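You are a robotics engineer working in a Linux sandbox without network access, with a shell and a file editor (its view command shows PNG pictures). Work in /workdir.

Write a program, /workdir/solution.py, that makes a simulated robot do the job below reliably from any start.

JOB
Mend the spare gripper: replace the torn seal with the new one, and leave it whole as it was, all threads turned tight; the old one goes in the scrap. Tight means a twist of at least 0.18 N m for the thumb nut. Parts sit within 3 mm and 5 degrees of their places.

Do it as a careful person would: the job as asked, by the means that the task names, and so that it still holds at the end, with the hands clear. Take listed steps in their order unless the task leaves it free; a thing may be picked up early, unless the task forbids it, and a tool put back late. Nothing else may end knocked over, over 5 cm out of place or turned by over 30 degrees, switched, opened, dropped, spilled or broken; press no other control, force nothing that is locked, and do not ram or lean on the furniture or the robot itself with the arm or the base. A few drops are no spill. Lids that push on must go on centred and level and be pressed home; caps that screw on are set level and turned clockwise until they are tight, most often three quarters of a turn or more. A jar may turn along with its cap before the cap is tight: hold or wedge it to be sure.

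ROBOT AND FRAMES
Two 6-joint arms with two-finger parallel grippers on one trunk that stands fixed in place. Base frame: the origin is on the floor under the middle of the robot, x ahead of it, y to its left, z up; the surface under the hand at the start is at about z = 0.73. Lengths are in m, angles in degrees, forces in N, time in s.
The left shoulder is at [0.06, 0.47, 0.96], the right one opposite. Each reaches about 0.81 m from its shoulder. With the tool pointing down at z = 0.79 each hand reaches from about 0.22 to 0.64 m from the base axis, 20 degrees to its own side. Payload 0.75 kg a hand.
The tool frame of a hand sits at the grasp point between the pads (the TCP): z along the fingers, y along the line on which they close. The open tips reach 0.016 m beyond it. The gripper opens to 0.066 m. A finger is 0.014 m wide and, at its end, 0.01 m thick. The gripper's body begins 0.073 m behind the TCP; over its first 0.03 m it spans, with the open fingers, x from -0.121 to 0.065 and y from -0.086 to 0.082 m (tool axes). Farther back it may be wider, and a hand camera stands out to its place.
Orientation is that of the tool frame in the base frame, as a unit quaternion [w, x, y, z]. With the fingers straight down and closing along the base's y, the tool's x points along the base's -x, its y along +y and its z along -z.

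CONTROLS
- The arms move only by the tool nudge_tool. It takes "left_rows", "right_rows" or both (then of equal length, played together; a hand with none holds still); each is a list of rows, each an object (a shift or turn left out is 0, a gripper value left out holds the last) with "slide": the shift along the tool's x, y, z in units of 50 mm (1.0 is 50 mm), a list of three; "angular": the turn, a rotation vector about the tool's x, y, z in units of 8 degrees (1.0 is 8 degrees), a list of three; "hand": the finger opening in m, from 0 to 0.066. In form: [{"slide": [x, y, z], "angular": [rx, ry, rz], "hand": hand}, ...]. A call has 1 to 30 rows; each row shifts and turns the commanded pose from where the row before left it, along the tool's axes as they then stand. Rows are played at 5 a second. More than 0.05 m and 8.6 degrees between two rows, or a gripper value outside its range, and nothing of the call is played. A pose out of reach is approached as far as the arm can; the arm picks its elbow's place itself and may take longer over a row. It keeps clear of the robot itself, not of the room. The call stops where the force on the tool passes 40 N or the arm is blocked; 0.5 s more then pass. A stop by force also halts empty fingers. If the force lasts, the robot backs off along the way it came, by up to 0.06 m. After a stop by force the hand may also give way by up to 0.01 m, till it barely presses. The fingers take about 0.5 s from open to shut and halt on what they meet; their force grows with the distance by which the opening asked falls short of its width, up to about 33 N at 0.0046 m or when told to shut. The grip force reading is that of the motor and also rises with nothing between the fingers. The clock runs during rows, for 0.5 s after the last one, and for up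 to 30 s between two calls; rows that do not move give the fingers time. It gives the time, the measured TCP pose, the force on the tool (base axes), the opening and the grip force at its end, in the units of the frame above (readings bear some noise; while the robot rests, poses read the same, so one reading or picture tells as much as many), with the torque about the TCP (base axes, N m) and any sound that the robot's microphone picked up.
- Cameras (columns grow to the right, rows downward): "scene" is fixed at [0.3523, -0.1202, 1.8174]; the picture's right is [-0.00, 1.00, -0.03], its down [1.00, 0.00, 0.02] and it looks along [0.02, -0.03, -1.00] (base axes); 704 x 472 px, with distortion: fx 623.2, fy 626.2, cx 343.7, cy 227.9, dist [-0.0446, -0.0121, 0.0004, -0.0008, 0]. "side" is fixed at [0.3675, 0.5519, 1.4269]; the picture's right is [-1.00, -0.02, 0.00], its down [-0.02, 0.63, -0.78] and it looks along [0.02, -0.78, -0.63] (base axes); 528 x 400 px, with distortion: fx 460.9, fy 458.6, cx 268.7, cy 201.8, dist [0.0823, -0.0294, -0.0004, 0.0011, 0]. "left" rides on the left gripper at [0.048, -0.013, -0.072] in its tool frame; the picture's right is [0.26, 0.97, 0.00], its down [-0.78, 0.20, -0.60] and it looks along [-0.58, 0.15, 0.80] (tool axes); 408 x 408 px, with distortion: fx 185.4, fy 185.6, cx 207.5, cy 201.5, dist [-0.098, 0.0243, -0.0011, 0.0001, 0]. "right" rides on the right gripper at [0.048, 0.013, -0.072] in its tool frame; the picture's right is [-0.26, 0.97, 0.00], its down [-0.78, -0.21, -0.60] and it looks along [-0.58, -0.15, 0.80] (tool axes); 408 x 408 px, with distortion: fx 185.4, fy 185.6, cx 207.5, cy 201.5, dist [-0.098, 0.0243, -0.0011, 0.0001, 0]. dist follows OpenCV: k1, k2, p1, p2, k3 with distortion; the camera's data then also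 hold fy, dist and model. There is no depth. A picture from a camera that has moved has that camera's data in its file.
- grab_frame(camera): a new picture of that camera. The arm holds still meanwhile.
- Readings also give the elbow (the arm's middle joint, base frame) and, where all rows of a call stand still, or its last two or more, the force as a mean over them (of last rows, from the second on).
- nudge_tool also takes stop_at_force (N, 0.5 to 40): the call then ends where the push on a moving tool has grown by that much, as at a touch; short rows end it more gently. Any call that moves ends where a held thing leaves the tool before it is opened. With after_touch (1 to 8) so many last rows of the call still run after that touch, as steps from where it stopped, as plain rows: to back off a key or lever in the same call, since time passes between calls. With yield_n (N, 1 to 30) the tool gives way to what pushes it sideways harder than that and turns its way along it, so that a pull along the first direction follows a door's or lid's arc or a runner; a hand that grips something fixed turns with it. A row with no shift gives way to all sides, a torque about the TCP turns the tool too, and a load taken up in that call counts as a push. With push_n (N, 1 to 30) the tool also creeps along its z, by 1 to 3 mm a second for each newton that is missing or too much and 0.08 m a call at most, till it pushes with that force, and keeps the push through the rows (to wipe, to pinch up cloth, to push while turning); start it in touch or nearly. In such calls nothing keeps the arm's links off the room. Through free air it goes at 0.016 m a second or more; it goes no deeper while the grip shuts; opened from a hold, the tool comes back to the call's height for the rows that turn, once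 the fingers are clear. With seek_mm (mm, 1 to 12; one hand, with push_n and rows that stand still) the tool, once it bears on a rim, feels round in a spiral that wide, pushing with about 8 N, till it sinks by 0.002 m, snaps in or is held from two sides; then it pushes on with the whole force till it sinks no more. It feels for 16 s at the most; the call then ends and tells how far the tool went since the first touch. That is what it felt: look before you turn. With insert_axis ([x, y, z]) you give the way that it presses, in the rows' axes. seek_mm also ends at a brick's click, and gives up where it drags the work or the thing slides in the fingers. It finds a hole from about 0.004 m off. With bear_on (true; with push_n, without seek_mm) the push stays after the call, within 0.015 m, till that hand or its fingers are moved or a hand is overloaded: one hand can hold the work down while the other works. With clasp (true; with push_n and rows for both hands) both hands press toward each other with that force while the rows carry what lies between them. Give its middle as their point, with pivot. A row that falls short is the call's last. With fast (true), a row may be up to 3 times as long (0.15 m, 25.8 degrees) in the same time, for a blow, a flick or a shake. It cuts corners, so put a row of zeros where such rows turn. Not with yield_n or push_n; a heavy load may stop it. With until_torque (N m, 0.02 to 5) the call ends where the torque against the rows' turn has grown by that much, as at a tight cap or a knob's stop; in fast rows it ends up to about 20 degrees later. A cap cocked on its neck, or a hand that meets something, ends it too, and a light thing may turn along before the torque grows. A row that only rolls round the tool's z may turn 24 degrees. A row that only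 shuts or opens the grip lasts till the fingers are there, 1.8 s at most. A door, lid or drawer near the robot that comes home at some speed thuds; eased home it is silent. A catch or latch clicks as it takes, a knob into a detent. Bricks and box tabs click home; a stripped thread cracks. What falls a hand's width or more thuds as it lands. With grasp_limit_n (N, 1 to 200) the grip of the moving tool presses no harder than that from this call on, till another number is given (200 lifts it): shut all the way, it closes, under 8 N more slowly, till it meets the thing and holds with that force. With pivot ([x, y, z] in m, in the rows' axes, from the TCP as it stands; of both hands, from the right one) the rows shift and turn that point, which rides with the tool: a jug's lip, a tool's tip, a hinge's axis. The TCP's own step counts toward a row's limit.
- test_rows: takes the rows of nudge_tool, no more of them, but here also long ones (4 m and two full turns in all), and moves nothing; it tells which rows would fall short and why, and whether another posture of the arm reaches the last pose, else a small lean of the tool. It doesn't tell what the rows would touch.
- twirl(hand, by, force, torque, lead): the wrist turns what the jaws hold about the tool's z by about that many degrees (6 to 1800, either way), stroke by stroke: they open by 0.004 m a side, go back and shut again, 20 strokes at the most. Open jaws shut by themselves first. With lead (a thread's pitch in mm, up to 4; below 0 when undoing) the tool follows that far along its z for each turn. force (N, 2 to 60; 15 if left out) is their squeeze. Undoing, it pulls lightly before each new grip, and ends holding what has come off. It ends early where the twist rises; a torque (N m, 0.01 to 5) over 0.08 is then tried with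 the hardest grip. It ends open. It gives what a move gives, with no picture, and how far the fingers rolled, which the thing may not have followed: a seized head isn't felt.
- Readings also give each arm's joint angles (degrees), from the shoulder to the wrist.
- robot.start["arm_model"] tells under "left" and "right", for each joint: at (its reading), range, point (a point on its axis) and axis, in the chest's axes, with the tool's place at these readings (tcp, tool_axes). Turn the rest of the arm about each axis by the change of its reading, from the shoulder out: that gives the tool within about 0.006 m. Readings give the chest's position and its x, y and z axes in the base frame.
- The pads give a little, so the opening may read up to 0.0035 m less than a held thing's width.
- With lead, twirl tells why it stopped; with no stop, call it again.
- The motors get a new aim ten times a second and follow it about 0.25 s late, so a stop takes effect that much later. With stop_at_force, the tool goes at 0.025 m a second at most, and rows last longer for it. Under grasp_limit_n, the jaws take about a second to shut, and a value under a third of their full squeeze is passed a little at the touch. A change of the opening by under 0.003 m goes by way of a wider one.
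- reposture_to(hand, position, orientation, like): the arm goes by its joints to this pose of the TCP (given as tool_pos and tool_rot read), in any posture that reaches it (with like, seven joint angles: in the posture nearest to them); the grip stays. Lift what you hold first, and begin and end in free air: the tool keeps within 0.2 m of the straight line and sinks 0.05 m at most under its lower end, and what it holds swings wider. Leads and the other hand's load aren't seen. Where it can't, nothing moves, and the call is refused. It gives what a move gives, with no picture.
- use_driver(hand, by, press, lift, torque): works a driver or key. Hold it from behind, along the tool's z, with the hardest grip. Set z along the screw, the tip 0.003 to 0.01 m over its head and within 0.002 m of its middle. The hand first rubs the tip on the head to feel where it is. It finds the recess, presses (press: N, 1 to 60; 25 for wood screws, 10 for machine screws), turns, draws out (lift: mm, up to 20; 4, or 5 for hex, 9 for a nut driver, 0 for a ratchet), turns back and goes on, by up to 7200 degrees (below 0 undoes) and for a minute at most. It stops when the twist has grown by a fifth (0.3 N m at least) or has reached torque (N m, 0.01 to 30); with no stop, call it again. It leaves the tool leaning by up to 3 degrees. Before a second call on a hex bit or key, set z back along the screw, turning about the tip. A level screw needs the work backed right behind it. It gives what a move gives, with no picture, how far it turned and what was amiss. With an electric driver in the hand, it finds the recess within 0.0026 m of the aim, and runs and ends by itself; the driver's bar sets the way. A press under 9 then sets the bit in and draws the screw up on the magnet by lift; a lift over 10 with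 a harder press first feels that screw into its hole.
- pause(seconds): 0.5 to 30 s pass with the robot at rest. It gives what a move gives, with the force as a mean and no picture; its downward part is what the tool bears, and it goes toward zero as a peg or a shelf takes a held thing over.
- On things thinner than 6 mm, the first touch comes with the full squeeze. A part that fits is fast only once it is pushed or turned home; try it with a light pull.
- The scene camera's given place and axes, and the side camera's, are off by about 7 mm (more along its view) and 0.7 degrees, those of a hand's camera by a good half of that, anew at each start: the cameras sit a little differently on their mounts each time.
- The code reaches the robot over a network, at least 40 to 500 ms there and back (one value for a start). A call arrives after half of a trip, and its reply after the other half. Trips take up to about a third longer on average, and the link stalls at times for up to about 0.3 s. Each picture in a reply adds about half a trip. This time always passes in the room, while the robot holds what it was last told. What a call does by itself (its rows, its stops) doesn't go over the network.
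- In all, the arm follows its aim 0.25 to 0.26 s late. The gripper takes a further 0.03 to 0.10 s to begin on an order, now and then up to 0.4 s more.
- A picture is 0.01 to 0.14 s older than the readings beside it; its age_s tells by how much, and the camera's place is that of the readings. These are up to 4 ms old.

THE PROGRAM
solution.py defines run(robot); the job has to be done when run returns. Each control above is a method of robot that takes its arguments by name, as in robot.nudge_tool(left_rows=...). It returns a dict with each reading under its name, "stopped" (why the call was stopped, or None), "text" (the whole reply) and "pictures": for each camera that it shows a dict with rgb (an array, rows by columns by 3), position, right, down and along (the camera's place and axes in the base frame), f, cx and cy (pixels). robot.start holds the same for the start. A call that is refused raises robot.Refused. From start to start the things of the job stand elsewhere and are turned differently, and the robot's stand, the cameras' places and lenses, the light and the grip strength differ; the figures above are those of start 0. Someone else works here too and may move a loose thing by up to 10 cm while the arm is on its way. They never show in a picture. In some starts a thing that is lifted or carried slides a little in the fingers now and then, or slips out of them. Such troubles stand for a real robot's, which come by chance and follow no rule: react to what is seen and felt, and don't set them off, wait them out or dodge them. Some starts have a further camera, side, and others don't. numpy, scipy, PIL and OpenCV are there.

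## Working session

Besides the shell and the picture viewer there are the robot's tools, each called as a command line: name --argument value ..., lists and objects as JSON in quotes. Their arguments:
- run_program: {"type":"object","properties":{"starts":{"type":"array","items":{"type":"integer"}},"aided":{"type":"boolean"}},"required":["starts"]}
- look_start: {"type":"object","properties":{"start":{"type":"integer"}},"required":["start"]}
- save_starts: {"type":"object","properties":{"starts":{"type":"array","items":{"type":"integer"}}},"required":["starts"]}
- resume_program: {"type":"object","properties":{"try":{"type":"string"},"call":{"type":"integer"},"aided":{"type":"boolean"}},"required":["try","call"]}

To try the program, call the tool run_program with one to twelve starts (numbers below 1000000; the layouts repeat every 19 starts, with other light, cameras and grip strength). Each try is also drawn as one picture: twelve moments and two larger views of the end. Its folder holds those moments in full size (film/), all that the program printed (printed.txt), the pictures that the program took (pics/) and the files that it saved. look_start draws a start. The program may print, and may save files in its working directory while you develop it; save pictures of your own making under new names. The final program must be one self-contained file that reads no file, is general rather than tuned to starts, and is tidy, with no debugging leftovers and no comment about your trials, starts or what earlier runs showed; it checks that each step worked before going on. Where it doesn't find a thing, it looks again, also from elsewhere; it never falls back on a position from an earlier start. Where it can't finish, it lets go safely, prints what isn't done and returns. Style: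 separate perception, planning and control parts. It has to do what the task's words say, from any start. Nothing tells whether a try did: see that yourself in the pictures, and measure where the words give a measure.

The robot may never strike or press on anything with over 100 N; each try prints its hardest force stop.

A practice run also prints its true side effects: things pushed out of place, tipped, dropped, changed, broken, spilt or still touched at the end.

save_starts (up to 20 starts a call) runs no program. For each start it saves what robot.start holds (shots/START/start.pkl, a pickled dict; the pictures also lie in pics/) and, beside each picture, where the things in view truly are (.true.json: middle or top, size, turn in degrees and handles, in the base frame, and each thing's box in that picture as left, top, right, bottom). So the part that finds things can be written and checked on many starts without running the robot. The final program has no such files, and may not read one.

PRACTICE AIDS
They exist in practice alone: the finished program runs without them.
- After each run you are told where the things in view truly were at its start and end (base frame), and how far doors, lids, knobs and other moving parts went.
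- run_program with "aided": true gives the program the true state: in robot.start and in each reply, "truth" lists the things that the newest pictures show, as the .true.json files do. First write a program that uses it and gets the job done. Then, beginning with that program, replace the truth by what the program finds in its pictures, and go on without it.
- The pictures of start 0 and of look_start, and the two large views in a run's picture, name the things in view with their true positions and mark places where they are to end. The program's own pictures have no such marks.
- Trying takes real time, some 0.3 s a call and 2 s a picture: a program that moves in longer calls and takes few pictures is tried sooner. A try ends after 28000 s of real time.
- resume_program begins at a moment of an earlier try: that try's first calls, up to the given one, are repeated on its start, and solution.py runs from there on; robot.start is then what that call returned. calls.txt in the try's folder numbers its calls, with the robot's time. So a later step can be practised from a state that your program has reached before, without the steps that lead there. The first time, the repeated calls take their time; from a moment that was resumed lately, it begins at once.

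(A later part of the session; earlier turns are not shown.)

View /workdir/tmp/all_scene1.png

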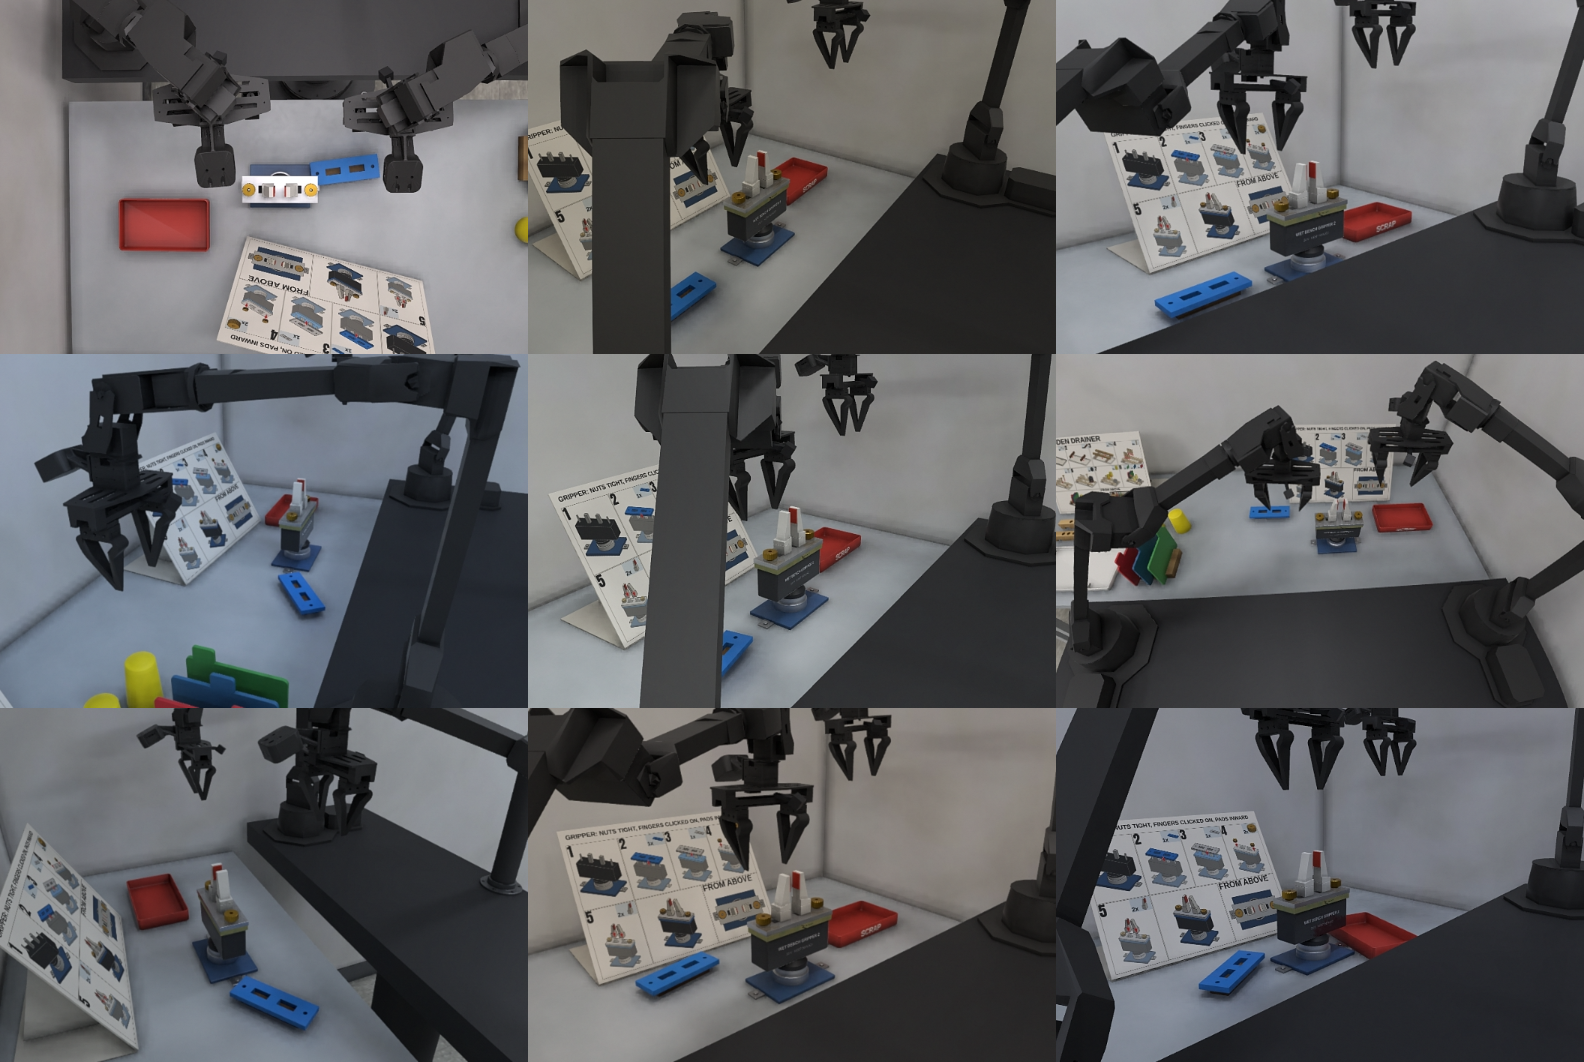

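View /workdir/tmp/all_scene2.png

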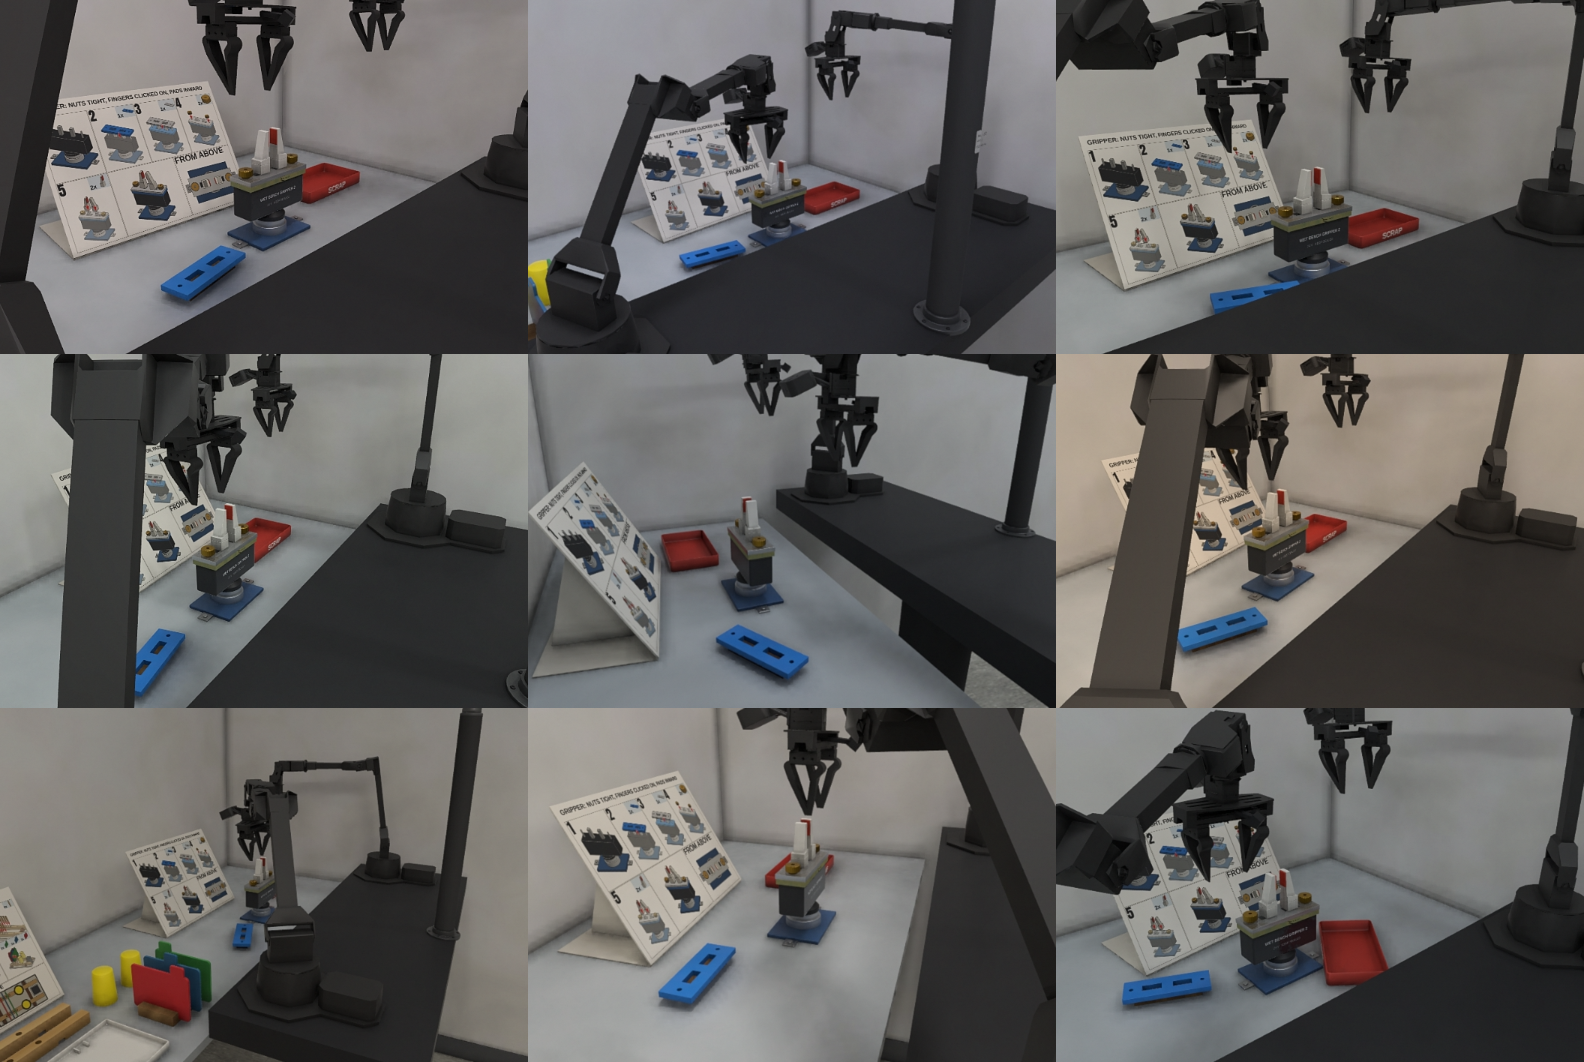

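```bash
cd /workdir; python3 - <<'E'
import pickle, json, glob, cv2, numpy as np
ims=[]
for i in range(19):
    s=pickle.load(open(f'shots/{i}/start.pkl','rb'))
    p=s['pictures']['side']
    print(i,p['position'],p['f'],p['rgb'].shape, s['pictures']['right']['f'], s['pictures']['right']['cx'],s['pictures']['right']['cy'],s['pictures']['right']['dist'],s['pictures']['left']['f'])
    ims.append(cv2.resize(p['rgb'][:,:,::-1],(396,300)))
ims.append(np.zeros_like(ims[0]))
cv2.imwrite('tmp/all_side.png',np.vstack([np.hstack(ims[r*4:r*4+4]) for r in range(5)]))
s=pickle.load(open(f'shots/7/start.pkl','rb'))
im=s['pictures']['scene']['rgb'][130:400,20:460,::-1]
cv2.imwrite('tmp/z.png',cv2.resize(im,None,fx=3.5,fy=3.5,interpolation=cv2.INTER_CUBIC))
E
```

```text
0 [0.3675 0.5519 1.4269] 460.9 (400, 528, 3) 185.4 207.5 201.5 [-0.098   0.0243 -0.0011  0.0001  0.    ] 185.4
1 [-0.0363 -0.1534  2.1016] 533.4 (400, 528, 3) 185.4 207.5 201.5 [-0.098   0.0243 -0.0011  0.0001  0.    ] 185.4
2 [ 0.504  -0.0588  1.7808] 468.4 (400, 528, 3) 185.4 207.5 201.5 [-0.098   0.0243 -0.0011  0.0001  0.    ] 185.4
3 [-0.0973  0.2216  2.2352] 533.4 (400, 528, 3) 185.4 207.5 201.5 [-0.098   0.0243 -0.0011  0.0001  0.    ] 185.4
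4 [-0.2596  0.9565  1.9655] 533.4 (400, 528, 3) 185.4 207.5 201.5 [-0.098   0.0243 -0.0011  0.0001  0.    ] 185.4
5 [ 0.2216 -0.1053  1.8059] 529.2 (400, 528, 3) 185.4 207.5 201.5 [-0.098   0.0243 -0.0011  0.0001  0.    ] 185.4
6 [-0.1101 -0.1377  2.0542] 533.4 (400, 528, 3) 185.4 207.5 201.5 [-0.098   0.0243 -0.0011  0.0001  0.    ] 185.4
7 [ 0.1086 -0.2091  1.7594] 533.4 (400, 528, 3) 185.4 207.5 201.5 [-0.098   0.0243 -0.0011  0.0001  0.    ] 185.4
8 [-0.0602 -0.2195  2.0262] 533.4 (400, 528, 3) 185.4 207.5 201.5 [-0.098   0.0243 -0.0011  0.0001  0.    ] 185.4
9 [ 0.1315 -0.1416  1.8021] 533.4 (400, 528, 3) 185.4 207.5 201.5 [-0.098   0.0243 -0.0011  0.0001  0.    ] 185.4
10 [ 0.1043 -0.296   1.7741] 487.7 (400, 528, 3) 185.4 207.5 201.5 [-0.098   0.0243 -0.0011  0.0001  0.    ] 185.4
11 [ 0.1226 -0.0869  1.7761] 511.5 (400, 528, 3) 185.4 207.5 201.5 [-0.098   0.0243 -0.0011  0.0001  0.    ] 185.4
12 [ 0.0628 -0.1949  1.7883] 533.4 (400, 528, 3) 185.4 207.5 201.5 [-0.098   0.0243 -0.0011  0.0001  0.    ] 185.4
13 [0.1674 0.0569 1.7602] 440.1 (400, 528, 3) 185.4 207.5 201.5 [-0.098   0.0243 -0.0011  0.0001  0.    ] 185.4
14 [ 0.1666 -0.0945  1.7959] 437.1 (400, 528, 3) 185.4 207.5 201.5 [-0.098   0.0243 -0.0011  0.0001  0.    ] 185.4
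15 [ 0.04   -0.2204  1.7672] 533.4 (400, 528, 3) 185.4 207.5 201.5 [-0.098   0.0243 -0.0011  0.0001  0.    ] 185.4
16 [ 0.0545 -0.1533  1.7504] 533.4 (400, 528, 3) 185.4 207.5 201.5 [-0.098   0.0243 -0.0011  0.0001  0.    ] 185.4
17 [ 0.643 -0.257  1.677] 442.8 (400, 528, 3) 185.4 207.5 201.5 [-0.098   0.0243 -0.0011  0.0001  0.    ] 185.4
18 [-0.0412 -0.1623  1.8757] 481.5 (400, 528, 3) 185.4 207.5 201.5 [-0.098   0.0243 -0.0011  0.0001  0.    ] 185.4
```

View /workdir/tmp/all_side.png

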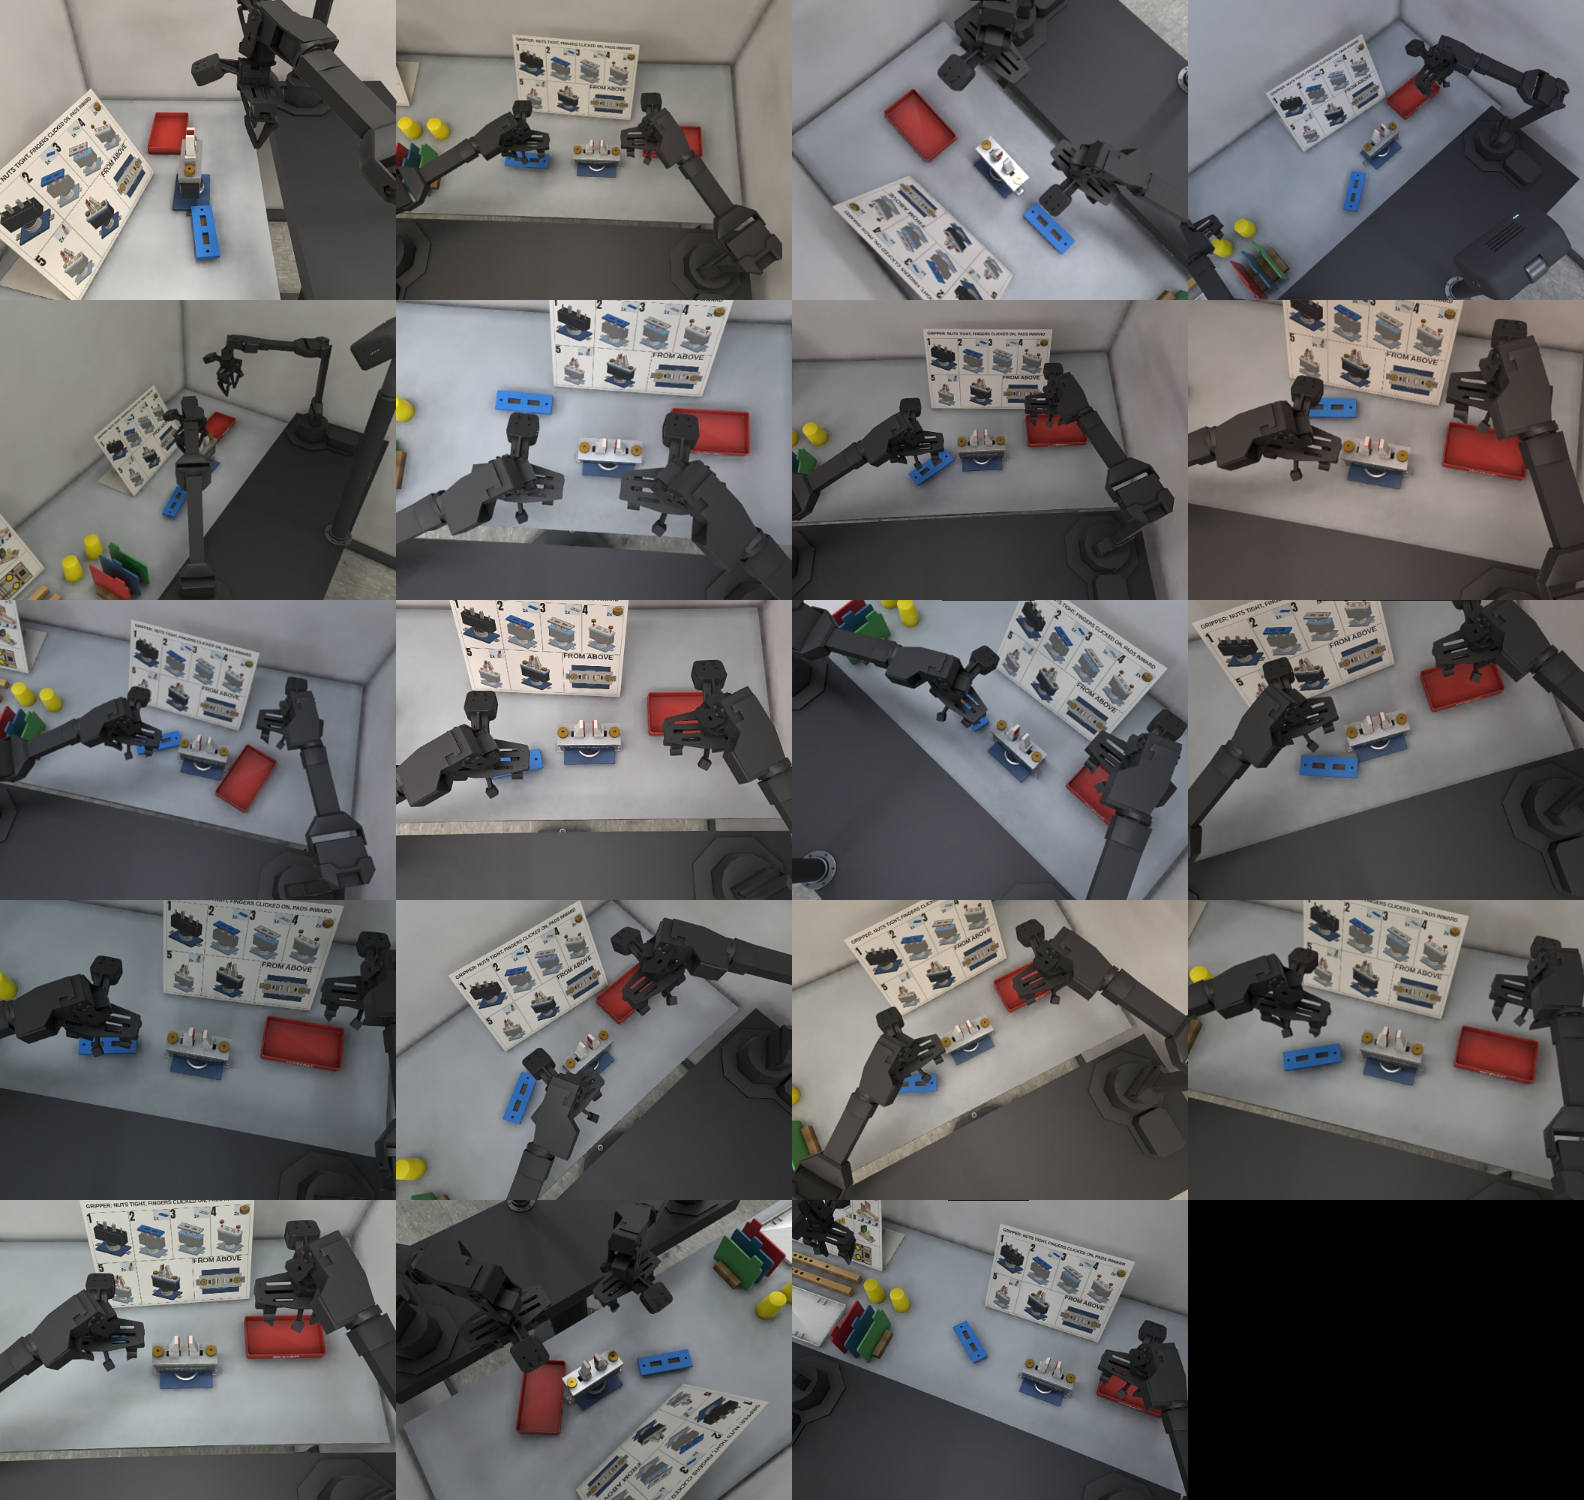

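View /workdir/tmp/z.png

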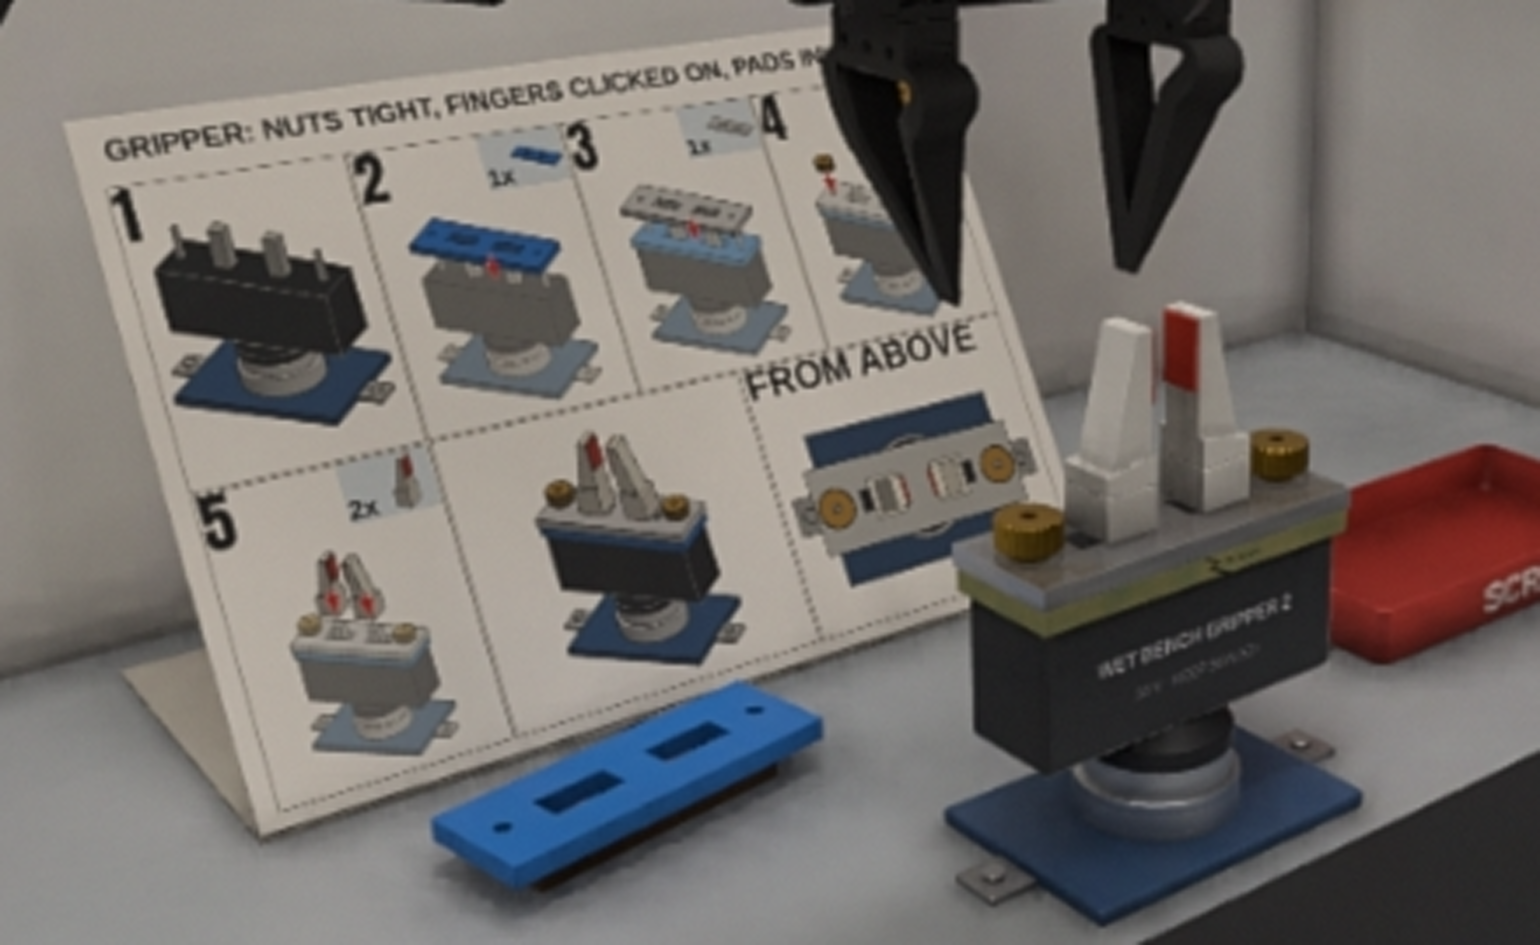

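```bash
cd /workdir; cat > solution.py <<'E'
import numpy as np, pickle, os, time
from scipy.spatial.transform import Rotation as Rot

def rot(q): return Rot.from_quat([q[1],q[2],q[3],q[0]]).as_matrix()
def down(yaw):
    return Rot.from_euler('z',yaw,degrees=True).as_matrix()@np.diag([-1.,1,-1])
LOG=[]
class Arm:
    def __init__(s,robot,side):
        s.robot,s.side=robot,side
        s.last=robot.start
        s.p,s.R=s.read()
    def read(s):
        return np.array(s.last[s.side+'_tool_pos']),rot(s.last[s.side+'_tool_rot'])
    def go(s,p,R,step=0.03,hand=None,**kw):
        p=np.array(p,float)
        rv=Rot.from_matrix(s.R.T@R).as_rotvec()
        n=int(max(1,np.ceil(np.linalg.norm(p-s.p)/step),np.ceil(np.degrees(np.linalg.norm(rv))/8)))
        rows=[];Rc=s.R
        for i in range(n):
            row={'slide':list(Rc.T@(p-s.p)/n/0.05),'angular':list(np.degrees(rv)/n/8)}
            if hand is not None: row['hand']=hand
            rows.append(row)
            Rc=Rc@Rot.from_rotvec(rv/n).as_matrix()
        s.last=s.robot.nudge_tool(**{s.side+'_rows':rows},**kw)
        s.p,s.R=p,R
        pm,Rm=s.read()
        print('go',np.round(p,4),'err mm',np.round((pm-p)*1e3,1),'deg',np.round(np.degrees(Rot.from_matrix(Rm@R.T).as_rotvec()),1),s.last['stopped'],s.last[s.side+'_wrist_force'],s.last[s.side+'_joint angles'],list(s.last.get('pictures',{})),s.last['time'])
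        LOG.append(('go',p,R,s.last))
    def look(s,cam=None):
        r=s.robot.grab_frame(camera=cam or s.side)
        LOG.append(('look',s.p,s.R,r))
        return r
def run(robot):
    print(os.getcwd(),os.listdir('.'),[m for m in dir(robot) if not m.startswith('_')])
    T={t['name']:t for t in robot.start['truth']}
    c=np.array(T['cover plate']['centre'])
    R=Arm(robot,'right');L=Arm(robot,'left')
    L.go([0.3,0.25,1.05],down(0))
    print(L.last['text'])
    R.go([c[0],c[1],1.03],down(0))
    r=R.look(); print(r['text']); print(r.keys())
    R.go([c[0]-0.03,c[1],0.97],down(0)); R.look()
    R.go([c[0],c[1]-0.02,1.02],down(90)); R.look()
    R.go([c[0],c[1]-0.023,0.97],down(90)); R.look()
    R.go([c[0],c[1]-0.063,0.97],down(90)); R.look()
    R.go([c[0],c[1]-0.12,0.94],down(90)); R.look()
    R.go([c[0],c[1]-0.12,1.0],down(90))
    for w in (0.05,0.035,0.025,0.012,0.0):
        R.go(R.p,R.R,hand=w); R.last=robot.pause(seconds=0.5); R.look()
    for d in ([1,0,0],[1,0,0],[1,0,0],[-1,0,0],[-1,0,0],[-1,0,0],[-1,0,0],[-1,0,0],[0,1,0],[0,1,0],[0,1,0],[0,-1,0],[0,-1,0],[0,-1,0],[0,-1,0],[0,0,1],[0,0,1],[0,0,1],[0,0,1],[0,0,-1],[0,0,-1],[0,0,-1],[0,0,-1]):
        R.go(R.p+np.array(d)*0.002,R.R)
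    R.go([c[0],c[1],1.02],down(0),hand=0.066)
    R.go([c[0],c[1],1.02],down(-90)); R.look()
    R.go([c[0],c[1]+0.023,0.97],down(-90)); R.look()
    R.look('scene');R.look('side')
    pickle.dump(LOG,open('log.pkl','wb'))
E
```

```text
(no output)
```

run_program --starts '[7]' --aided true

```text
start 7: the program ran to its end; ended at 51 s after 59 calls; force stops 0; side effects: none; picture: runs/002_start7/film.png
truly, at the start (base frame, m): seal middle [0.496, 0.031, 0.749], turned -80.0 degrees; cover plate middle [0.364, -0.13, 0.856], turned -90.0 degrees; thumb nut middle [0.364, -0.067, 0.869], turned -90.0 degrees; gripper finger middle [0.364, -0.107, 0.901], turned -90.0 degrees; thumb nut middle [0.364, -0.193, 0.869], turned -90.0 degrees; gripper finger middle [0.364, -0.153, 0.901], turned 90.0 degrees; torn seal middle [0.364, -0.13, 0.847], turned -90.0 degrees; scrap top [0.454, -0.4, 0.733], turned -90.0 degrees; seal block middle [0.496, 0.031, 0.737], turned -80.0 degrees; scrap tray middle [0.454, -0.4, 0.745], turned -90.0 degrees; leaflet middle [0.663, -0.054, 0.863], turned -91.0 degrees
truly, at the end (base frame, m): seal middle [0.496, 0.031, 0.749], turned -80.0 degrees; cover plate middle [0.364, -0.13, 0.856], turned -90.0 degrees; thumb nut middle [0.364, -0.067, 0.869], turned -90.0 degrees; gripper finger middle [0.364, -0.107, 0.901], turned -90.0 degrees; thumb nut middle [0.364, -0.193, 0.869], turned -90.0 degrees; gripper finger middle [0.364, -0.153, 0.901], turned 90.0 degrees; torn seal middle [0.364, -0.13, 0.847], turned -90.0 degrees; scrap top [0.454, -0.4, 0.733], turned -90.0 degrees; seal block middle [0.496, 0.031, 0.737], turned -80.0 degrees; garnish board middle [0.299, 0.445, 0.803], turned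 0.0 degrees; leaflet middle [0.663, -0.054, 0.863], turned -91.0 degrees; beaker middle [0.464, 0.445, 0.771], turned 90.0 degrees; scrap tray middle [0.454, -0.4, 0.745], turned -90.0 degrees; board block middle [0.299, 0.49, 0.743], turned -90.0 degrees; beaker middle [0.464, 0.545, 0.771], turned 90.0 degrees
one [3.2, 2.5, -0.2] [36.2, 4.4, 0.0, 97.0, -0.2, 79.4, -53.7] [] 32.5
go [ 0.36  -0.246  1.   ] err mm [ 1.2 -2.6 -3.8] deg [-0.6  0.4 -0.2] None [1.0, 0.1, -1.2] [36.5, 4.3, 0.0, 97.0, -0.2, 79.4, -53.4] [] 33.3
go [ 0.36  -0.244  1.   ] err mm [ 0.1 -3.1 -3.6] deg [-0.5  0.3 -0.2] None [-1.8, -1.0, -2.5] [36.7, 4.3, 0.0, 96.9, -0.2, 79.4, -53.2] [] 34.1
go [ 0.36  -0.246  1.   ] err mm [ 0.2 -1.1 -3.4] deg [-0.5  0.3 -0.2] None [-0.4, -0.2, -2.5] [36.7, 4.3, 0.0, 96.9, -0.2, 79.4, -53.2] [] 34.9
go [ 0.36  -0.248  1.   ] err mm [ 0.3  0.9 -3.3] deg [-0.5  0.3 -0.2] None [2.3, 2.6, 0.3] [36.7, 4.3, 0.0, 96.9, -0.2, 79.4, -53.2] [] 35.7
go [ 0.36 -0.25  1.  ] err mm [ 1.7  0.9 -3.2] deg [-0.5  0.3 -0.2] None [3.1, 3.1, 0.2] [36.3, 4.3, 0.0, 96.9, -0.2, 79.4, -53.6] [] 36.5
go [ 0.36  -0.252  1.   ] err mm [ 1.4  1.8 -4. ] deg [-0.6  0.5 -0.2] None [5.1, 4.2, 1.6] [36.2, 4.2, 0.0, 97.2, -0.2, 79.4, -53.7] [] 37.3
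go [ 0.36  -0.252  1.002] err mm [ 1.5  1.2 -5.6] deg [-0.5  0.3  0. ] None [3.4, 2.1, -0.8] [36.1, 4.1, 0.0, 97.2, -0.2, 79.4, -53.8] [] 38.1
go [ 0.36  -0.252  1.004] err mm [ 0.8 -0.1 -5.8] deg [-0.6  0.5  0. ] None [3.1, 2.3, -2.6] [36.0, 3.8, 0.0, 97.2, -0.2, 79.8, -53.9] [] 38.9
go [ 0.36  -0.252  1.006] err mm [ 0.1 -0.8 -6.8] deg [-0.6  0.6  0. ] None [2.3, 0.4, -2.0] [36.0, 3.7, 0.0, 97.2, -0.2, 80.0, -54.0] [] 39.6
go [ 0.36  -0.252  1.008] err mm [-0.4 -1.2 -7.3] deg [-0.6  0.8  0. ] None [0.2, 0.0, -3.4] [36.0, 3.7, 0.0, 96.9, -0.2, 80.5, -54.0] [] 40.5
go [ 0.36  -0.252  1.006] err mm [-0.3 -1.1 -5. ] deg [-0.7  0.7  0. ] None [0.5, 0.7, -3.0] [36.0, 3.7, 0.0, 96.9, -0.2, 80.5, -54.0] [] 41.2
go [ 0.36  -0.252  1.004] err mm [ 0.1 -0.9 -3. ] deg [-0.6  0.6  0. ] None [4.4, 1.7, 1.0] [36.0, 3.7, 0.0, 96.9, -0.2, 80.3, -54.0] [] 42.0
go [ 0.36  -0.252  1.002] err mm [ 1.1 -0.3 -0.9] deg [-0.4  0.2  0. ] None [2.8, 2.9, 1.5] [36.0, 3.6, 0.0, 96.9, -0.2, 80.0, -54.0] [] 42.9
go [ 0.36  -0.252  1.   ] err mm [1.6 0.2 0.2] deg [-0.3  0.2  0. ] None [3.4, 2.2, 2.0] [36.0, 3.6, 0.0, 97.0, -0.2, 79.6, -54.0] [] 43.7
go [ 0.364 -0.13   1.02 ] err mm [ 1.2 -0.8  0.8] deg [-0.2 -0.2  0.2] None [-4.0, -5.4, -2.7] [48.1, 19.5, 0.0, 71.0, -0.3, 89.5, 47.9] [] 46.6
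go [ 0.364 -0.13   1.02 ] err mm [ 1.1 -0.4  0.9] deg [-0.3 -0.2  0.2] None [-0.9, -1.4, -0.8] [48.2, 19.6, 0.0, 70.8, -0.3, 89.7, 138.0] [] 49.7
go [ 0.364 -0.107  0.97 ] err mm [ 1.  -0.3  5. ] deg [ 0.1 -0.4  0.2] None [0.2, -0.4, 1.9] [50.1, 23.7, 0.0, 73.3, -0.3, 82.8, 139.9] [] 50.8
```

```bash
cd /workdir; ls -R runs/002_start7 | head -70; head -c 5000 runs/002_start7/printed.txt; head -5 runs/002_start7/calls.txt
```

```text
runs/002_start7:
calls.txt
film
film.png
log.pkl
pics
printed.txt
solution.py

runs/002_start7/film:
00_0s.png
01_6s.png
02_11s.png
03_17s.png
04_23s.png
05_29s.png
06_29s.png
07_34s.png
08_40s.png
09_47s.png
10_51s.png
11_51s.png

runs/002_start7/pics:
000_left.json
000_left.png
000_right.json
000_right.png
000_scene.json
000_scene.png
000_side.json
000_side.png
003_right.json
003_right.png
006_right.json
006_right.png
008_right.json
008_right.png
010_right.json
010_right.png
013_right.json
013_right.png
015_right.json
015_right.png
019_right.json
019_right.png
023_right.json
023_right.png
026_right.json
026_right.png
030_right.json
030_right.png
033_right.json
033_right.png
063_right.json
063_right.png
065_right.json
065_right.png
066_scene.json
066_scene.png
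067_side.json
067_side.png
/workdir/runs/002_start7 ['.link', 'solution.py', 'printed.txt', 'pics'] ['Refused', 'start']
go [0.3  0.25 1.05] err mm [ 1.4  1.6 -4.2] deg [-0.2  0.7  0.3] None [3.4, -2.9, 1.2] [41.8, -6.1, 0.0, 99.7, 0.6, 86.8, 42.0] [] 2.5
time: 2.5
left_tool_pos: [0.3014, 0.2516, 1.0458]
left_tool_rot: [-0.006, -0.003, 1.0, -0.002]
left_wrist_force: [3.4, -2.9, 1.2]
left_moment: [0.08, 0.02, 0.01]
left_gripper_width: 0.066
left_finger_force: 0.0
left_joint angles: [41.8, -6.1, 0.0, 99.7, 0.6, 86.8, 42.0]
left_elbow: [0.0794, 0.4544, 1.2645]
right_tool_pos: [0.3858, -0.3253, 1.106]
right_tool_rot: [-0.006, 0.0, 1.0, -0.002]
right_wrist_force: [0.6, -0.4, 0.3]
right_moment: [-0.01, 0.08, -0.04]
right_gripper_width: 0.0657
right_finger_force: 0.0
right_joint angles: [23.9, 0.6, 0.0, 80.5, 0.1, 99.6, 23.8]
right_elbow: [0.1178, -0.4434, 1.2573]
left joints allow a turn about the tool's z of: [210.0, -130.0]
chest position: [0.0001, 0.0001, 0.96]
chest axes: [[1.0, 0.0, 0.0], [0.0, 1.0, 0.0], [0.0, 0.0, 1.0]]
go [ 0.364 -0.13   1.03 ] err mm [-4.5 -1.9  0.8] deg [-0.2  0.   0.1] None [-4.0, -4.6, -2.9] [48.5, 18.6, 0.0, 70.3, -0.1, 91.2, 48.4] [] 4.6
taken
dict_keys(['stopped', 'text', 'taken', 'truth', 'pictures'])
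go [ 0.334 -0.13   0.97 ] err mm [ 1.1  0.5 -7.8] deg [-0.9  0.5 -0.2] None [4.9, 6.9, 1.0] [51.2, 17.9, 0.0, 84.7, -0.2, 78.5, 51.3] [] 6.0
go [ 0.364 -0.15   1.02 ] err mm [-0.9  0.7 -7.4] deg [-0.9  0.2 -0.2] None [-0.2, -0.6, -1.9] [46.8, 17.1, 0.0, 76.2, -0.4, 87.7, -43.1] [] 9.1
go [ 0.364 -0.153  0.97 ] err mm [-0.6  0.3 -0.5] deg [-0.2 -0.2  0.2] None [2.3, 3.2, 1.8] [46.5, 17.2, 0.0, 84.3, -0.4, 78.6, -43.6] [] 10.3
go [ 0.364 -0.193  0.97 ] err mm [-0.3  2.1 -5.5] deg [-0.8  0.3  0. ] None [4.8, 5.7, 0.6] [42.7, 12.8, 0.0, 91.7, -0.4, 76.3, -47.2] [] 11.4
go [ 0.364 -0.25   0.94 ] err mm [ 1.2  1.8 -4.2] deg [-0.6  0.4  0. ] None [5.3, 4.7, -0.3] [36.1, 8.2, 0.0, 103.9, -0.3, 68.5, -53.8] [] 12.8
go [ 0.364 -0.25   1.   ] err mm [-0.9 -0.3 -8.4] deg [-0.8  0.6 -0.2] None [1.1, 1.3, -2.6] [36.1, 4.9, 0.0, 97.2, -0.3, 79.0, -53.8] [] 14.2
go [ 0.364 -0.25   1.   ] err mm [-0.5  0.3 -7.3] deg [-0.7  0.6 -0.2] None [1.2, 0.0, -2.2] [36.1, 4.8, 0.0, 97.0, -0.3, 79.1, -53.8] [] 15.2
go [ 0.364 -0.25   1.   ] err mm [-0.2  0.4 -6.6] deg [-0.6  0.5 -0.2] None [1.3, 0.8, -3.3] [36.1, 4.8, 0.0, 96.9, -0.3, 79.1, -53.8] [] 17.4
go [ 0.364 -0.25   1.   ] err mm [ 0.   0.6 -5.1] deg [-0.6  0.5 -0.2] None [-0.5, -0.4, -2.9] [36.1, 4.8, 0.0, 96.7, -0.3, 79.4, -53.7] [] 19.6
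go [ 0.364 -0.25   1.   ] err mm [ 0.2  0.7 -4.6] deg [-0.6  0.4 -0.2] None [0.2, 0.8, -2.1] [36.1, 4.7, 0.0, 96.6, -0.3, 79.4, -53.7] [] 21.8
go [ 0.364 -0.25   1.   ] err mm [ 0.1  0.9 -4.3] deg [-0.6  0.4 -0.2] None [1.1, -0.3, -1.0] [36.1, 4.7, 0.0, 96.6, -0.3, 79.4, -53.7] [] 24.1
go [ 0.366 -0.25   1.   ] err mm [-1.1  1.1 -3.2] deg [-0.5  0.2 -0.1] None [-1.7, -2.4, -2.2] [36.1, 4.7, 0.0, 96.4, -0.3, 79.4, -53.7] [] 26.1
go [ 0.368 -0.25   1.   ] err mm [-1.4  1.6 -1.1] deg [-0.2 -0.1 -0.2] None [-3.9, -1.6, -2.8] [36.0, 4.7, 0.0, 96.0, -0.3, 79.5, -53.8] [] 26.9
go [ 0.37 -0.25  1.  ] err mm [-1.2  0.   0. ] deg [-0.2 -0.2  0. ] None [-4.9, -2.9, -1.9] [35.6, 4.7, 0.0, 95.7, -0.3, 79.5, -54.4] [] 27.7
go [ 0.368 -0.25   1.   ] err mm [ 1.2 -0.4  0. ] deg [-0.2 -0.2 -0.2] None [-0.6, -1.1, -1.0] [35.5, 4.7, 0.0, 95.7, -0.2, 79.5, -54.4] [] 28.5
go [ 0.366 -0.25   1.   ] err mm [ 3.2 -0.3  0. ] deg [-0.2 -0.2 -0.2] None [2.8, 2.0, 0.2] [35.5, 4.7, 0.0, 95.7, -0.2, 79.5, -54.4] [] 29.3
go [ 0.364 -0.25   1.   ] err mm [ 3.5  0.2 -1. ] deg [-0.2  0.   0. ] None [4.4, 2.2, -0.2] [35.7, 4.7, 0.0, 95.9, -0.2, 79.5, -54.3] [] 30.1
go [ 0.362 -0.25   1.   ] err mm [ 3.  -0.3 -3.3] deg [-0.5  0.3  0. ] None [6.2, 3.8, 0.5] [35.9, 4.6, 0.0, 96.4, -0.2, 79.5, -54.1] [] 30.9
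go [ 0.36 -0.25  1.  ] err mm [ 3.3 -1.3 -4.1] deg [-0.6  0.5 -0.2] None [5.0, 3.2, 1.9] [35.9, 4.4, 0.0, 96.9, -0.2, 79.4, -54.0] [] 31.7
go [ 0.36  -0.248  1.   ] err mm [ 1.8 -1.7 -3.9] deg [-0.6  0.5 -0.2] None [3.2, 2.5, -0.2] [36.2, 4.4, 0.0, 97.0, -0.2, 79.4, -53.7] [] 32.5
go [ 0.36  -0.246  1.   ] err mm [ 1.2 -2.6 -3.8] deg [-0.6  0.4 -0.2] None [1.0, 0.1, -1.2] [36.5, 4.3, 0.0, 97.0, -0.2, 79.4, -53.4] [] 33.3
go [ 0.36  -0.244  1.   ] err mm [ 0.1 -3.1 -3.6] deg [-0.5  0.3 -0.2] None [-1.8, -1.0, -2.5] [36.7, 4.3, 0.0, 96.9, -0.2, 79.4, -53.2] [] 34.1
go [ 0.36  -0.246  1.   ] err mm [ 0.2 -1.1 -3.4] deg [-0.5  0.3 -0.2] None [-0.4, -0.2, -2.5] [36.7, 4.3, 0.0, 96.9, -0.2, 79.4, -53.2] [] 34.9
go [ 0.36  -0.248  1.   ] err mm [ 0.3  0.9 -3.3] deg [-0.5  0.3 -0.2] None [2.3, 2.6, 0.3] [36.7, 4.3, 0.0, 96.9, -0.2, 79.4, -53.2] [] 35.7
go [ 0.36 -0.25  1.  ] err mm [ 1.7  0.9 -3.2] deg [-0.5  0.3 -0.2] None [3.1, 3.1, 0.2] [36.3, 4.3, 0.0, 96.9, -0.2, 79.4, -53.6] [] 36.5
go [ 0.36  -0.252  1.   ] err mm [ 1.4  1.8 -4. ] deg [-0.6  0.5 -0.2] None [5.1, 4.2, 1.6] [36.2, 4.2, 0.0, 97.2, -0.2, 79.4, -53.7] [] 37.3
go [ 0.36  -0.252  1.002] err mm [ 1.5  1.2 -5.6] deg [-0.5 1 2.5 s nudge_tool
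2 4.6 s nudge_tool
3 4.8 s grab_frame
4 6.0 s nudge_tool
5 6.1 s grab_frame
```

```bash
cd /workdir; cat > mont.py <<'E'
import sys,cv2,numpy as np
def mont(ims,cols,out,scale=1,labels=None):
    ims=[cv2.resize(i,None,fx=scale,fy=scale,interpolation=cv2.INTER_CUBIC if scale>1 else cv2.INTER_AREA) if scale!=1 else i.copy() for i in ims]
    h=max(i.shape[0] for i in ims);w=max(i.shape[1] for i in ims)
    rows=(len(ims)+cols-1)//cols
    M=np.zeros((rows*h,cols*w,3),np.uint8)
    for k,i in enumerate(ims):
        if labels: cv2.putText(i,labels[k],(3,14),cv2.FONT_HERSHEY_SIMPLEX,0.5,(0,255,255),1)
        M[k//cols*h:k//cols*h+i.shape[0],k%cols*w:k%cols*w+i.shape[1]]=i
    cv2.imwrite(out,M)
if __name__=='__main__':
    cols=int(sys.argv[1]);scale=float(sys.argv[2]);fs=sys.argv[3:]
    mont([cv2.imread(f) for f in fs],cols,'/workdir/tmp/m.png',scale,[f.split('/')[-1][:-4] for f in fs])
E
cd runs/002_start7/pics; python3 /workdir/mont.py 4 1 003_right.png 006_right.png 008_right.png 010_right.png 013_right.png 015_right.png 019_right.png 023_right.png 026_right.png 030_right.png 033_right.png 065_right.png
```

```text
(no output)
```

View /workdir/tmp/m.png

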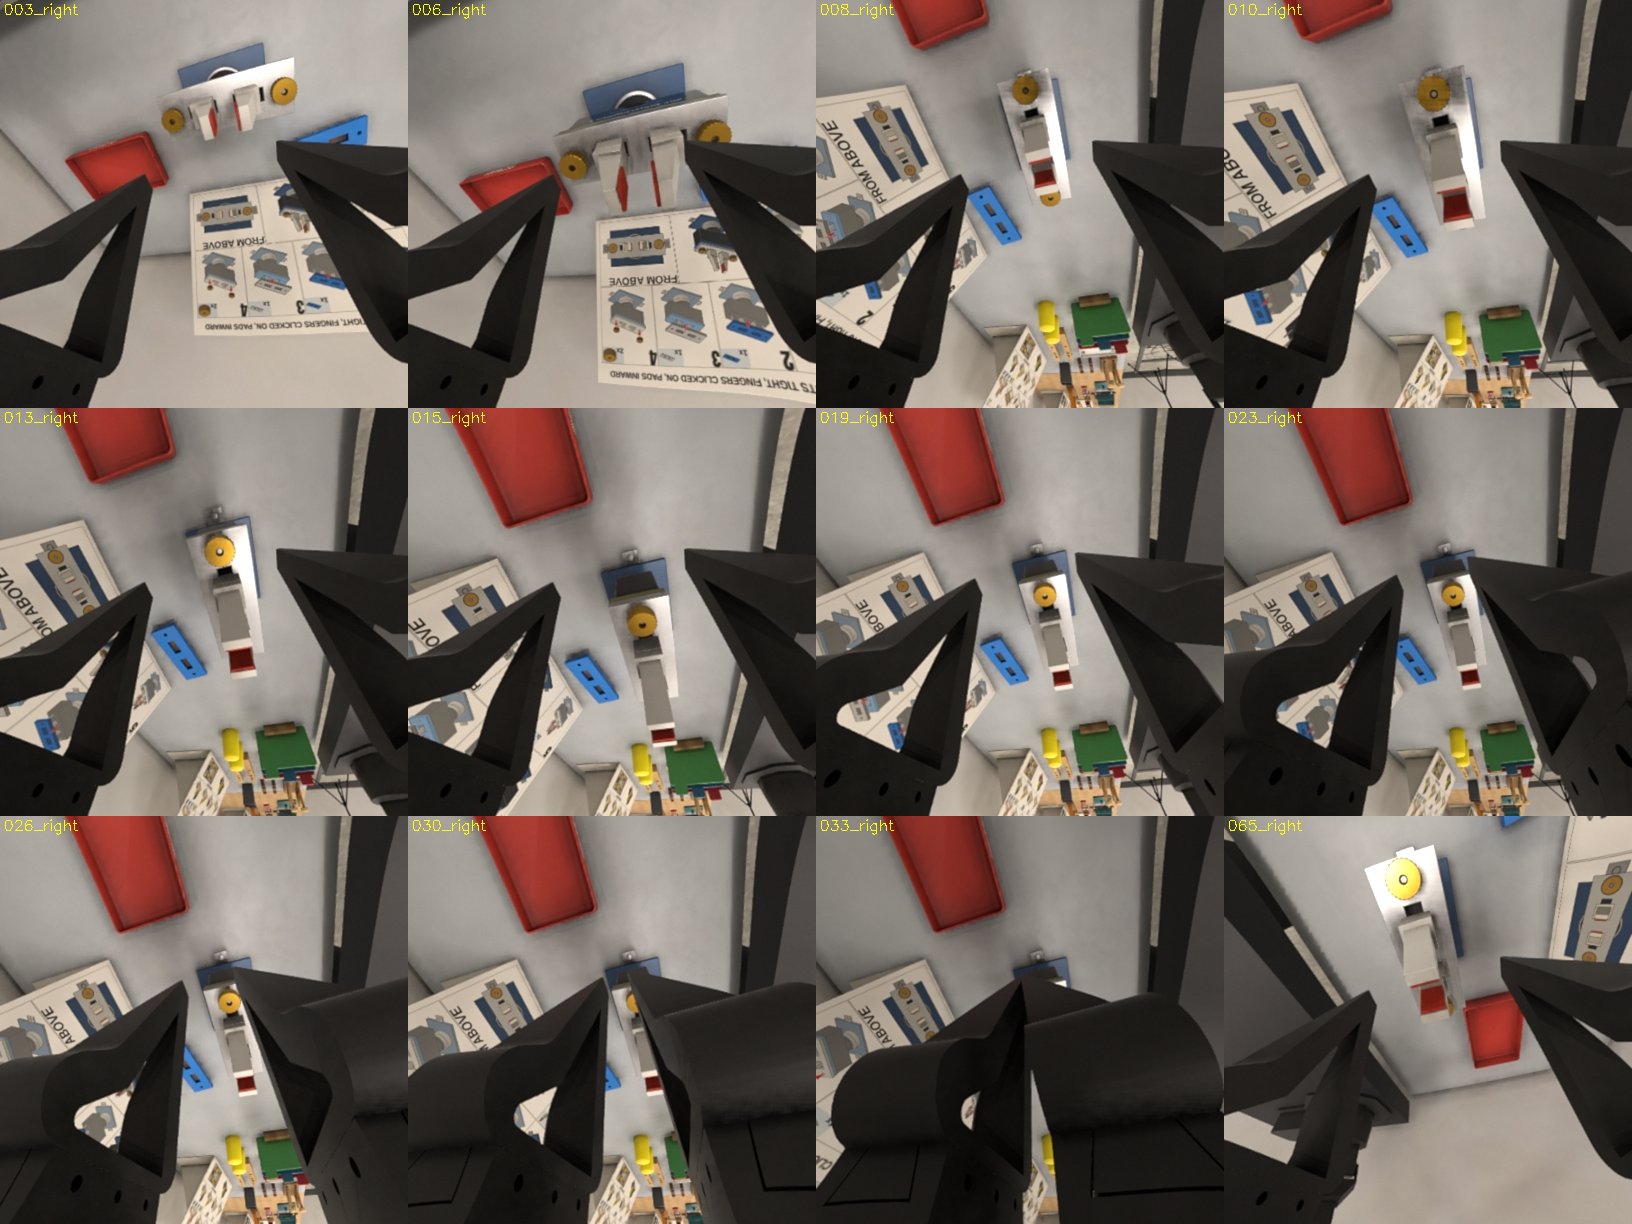

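```bash
cd /workdir; python3 - <<'E'
import cv2
from mont import mont
d='runs/002_start7/pics/'
def c(n,x,y,w=200,h=200): return cv2.imread(d+n+'.png')[y:y+h,x:x+w]
mont([c('003_right',130,20),c('006_right',135,40),c('010_right',130,40),c('065_right',100,20)],2,'tmp/m.png',4)
E
```

```text
(no output)
```

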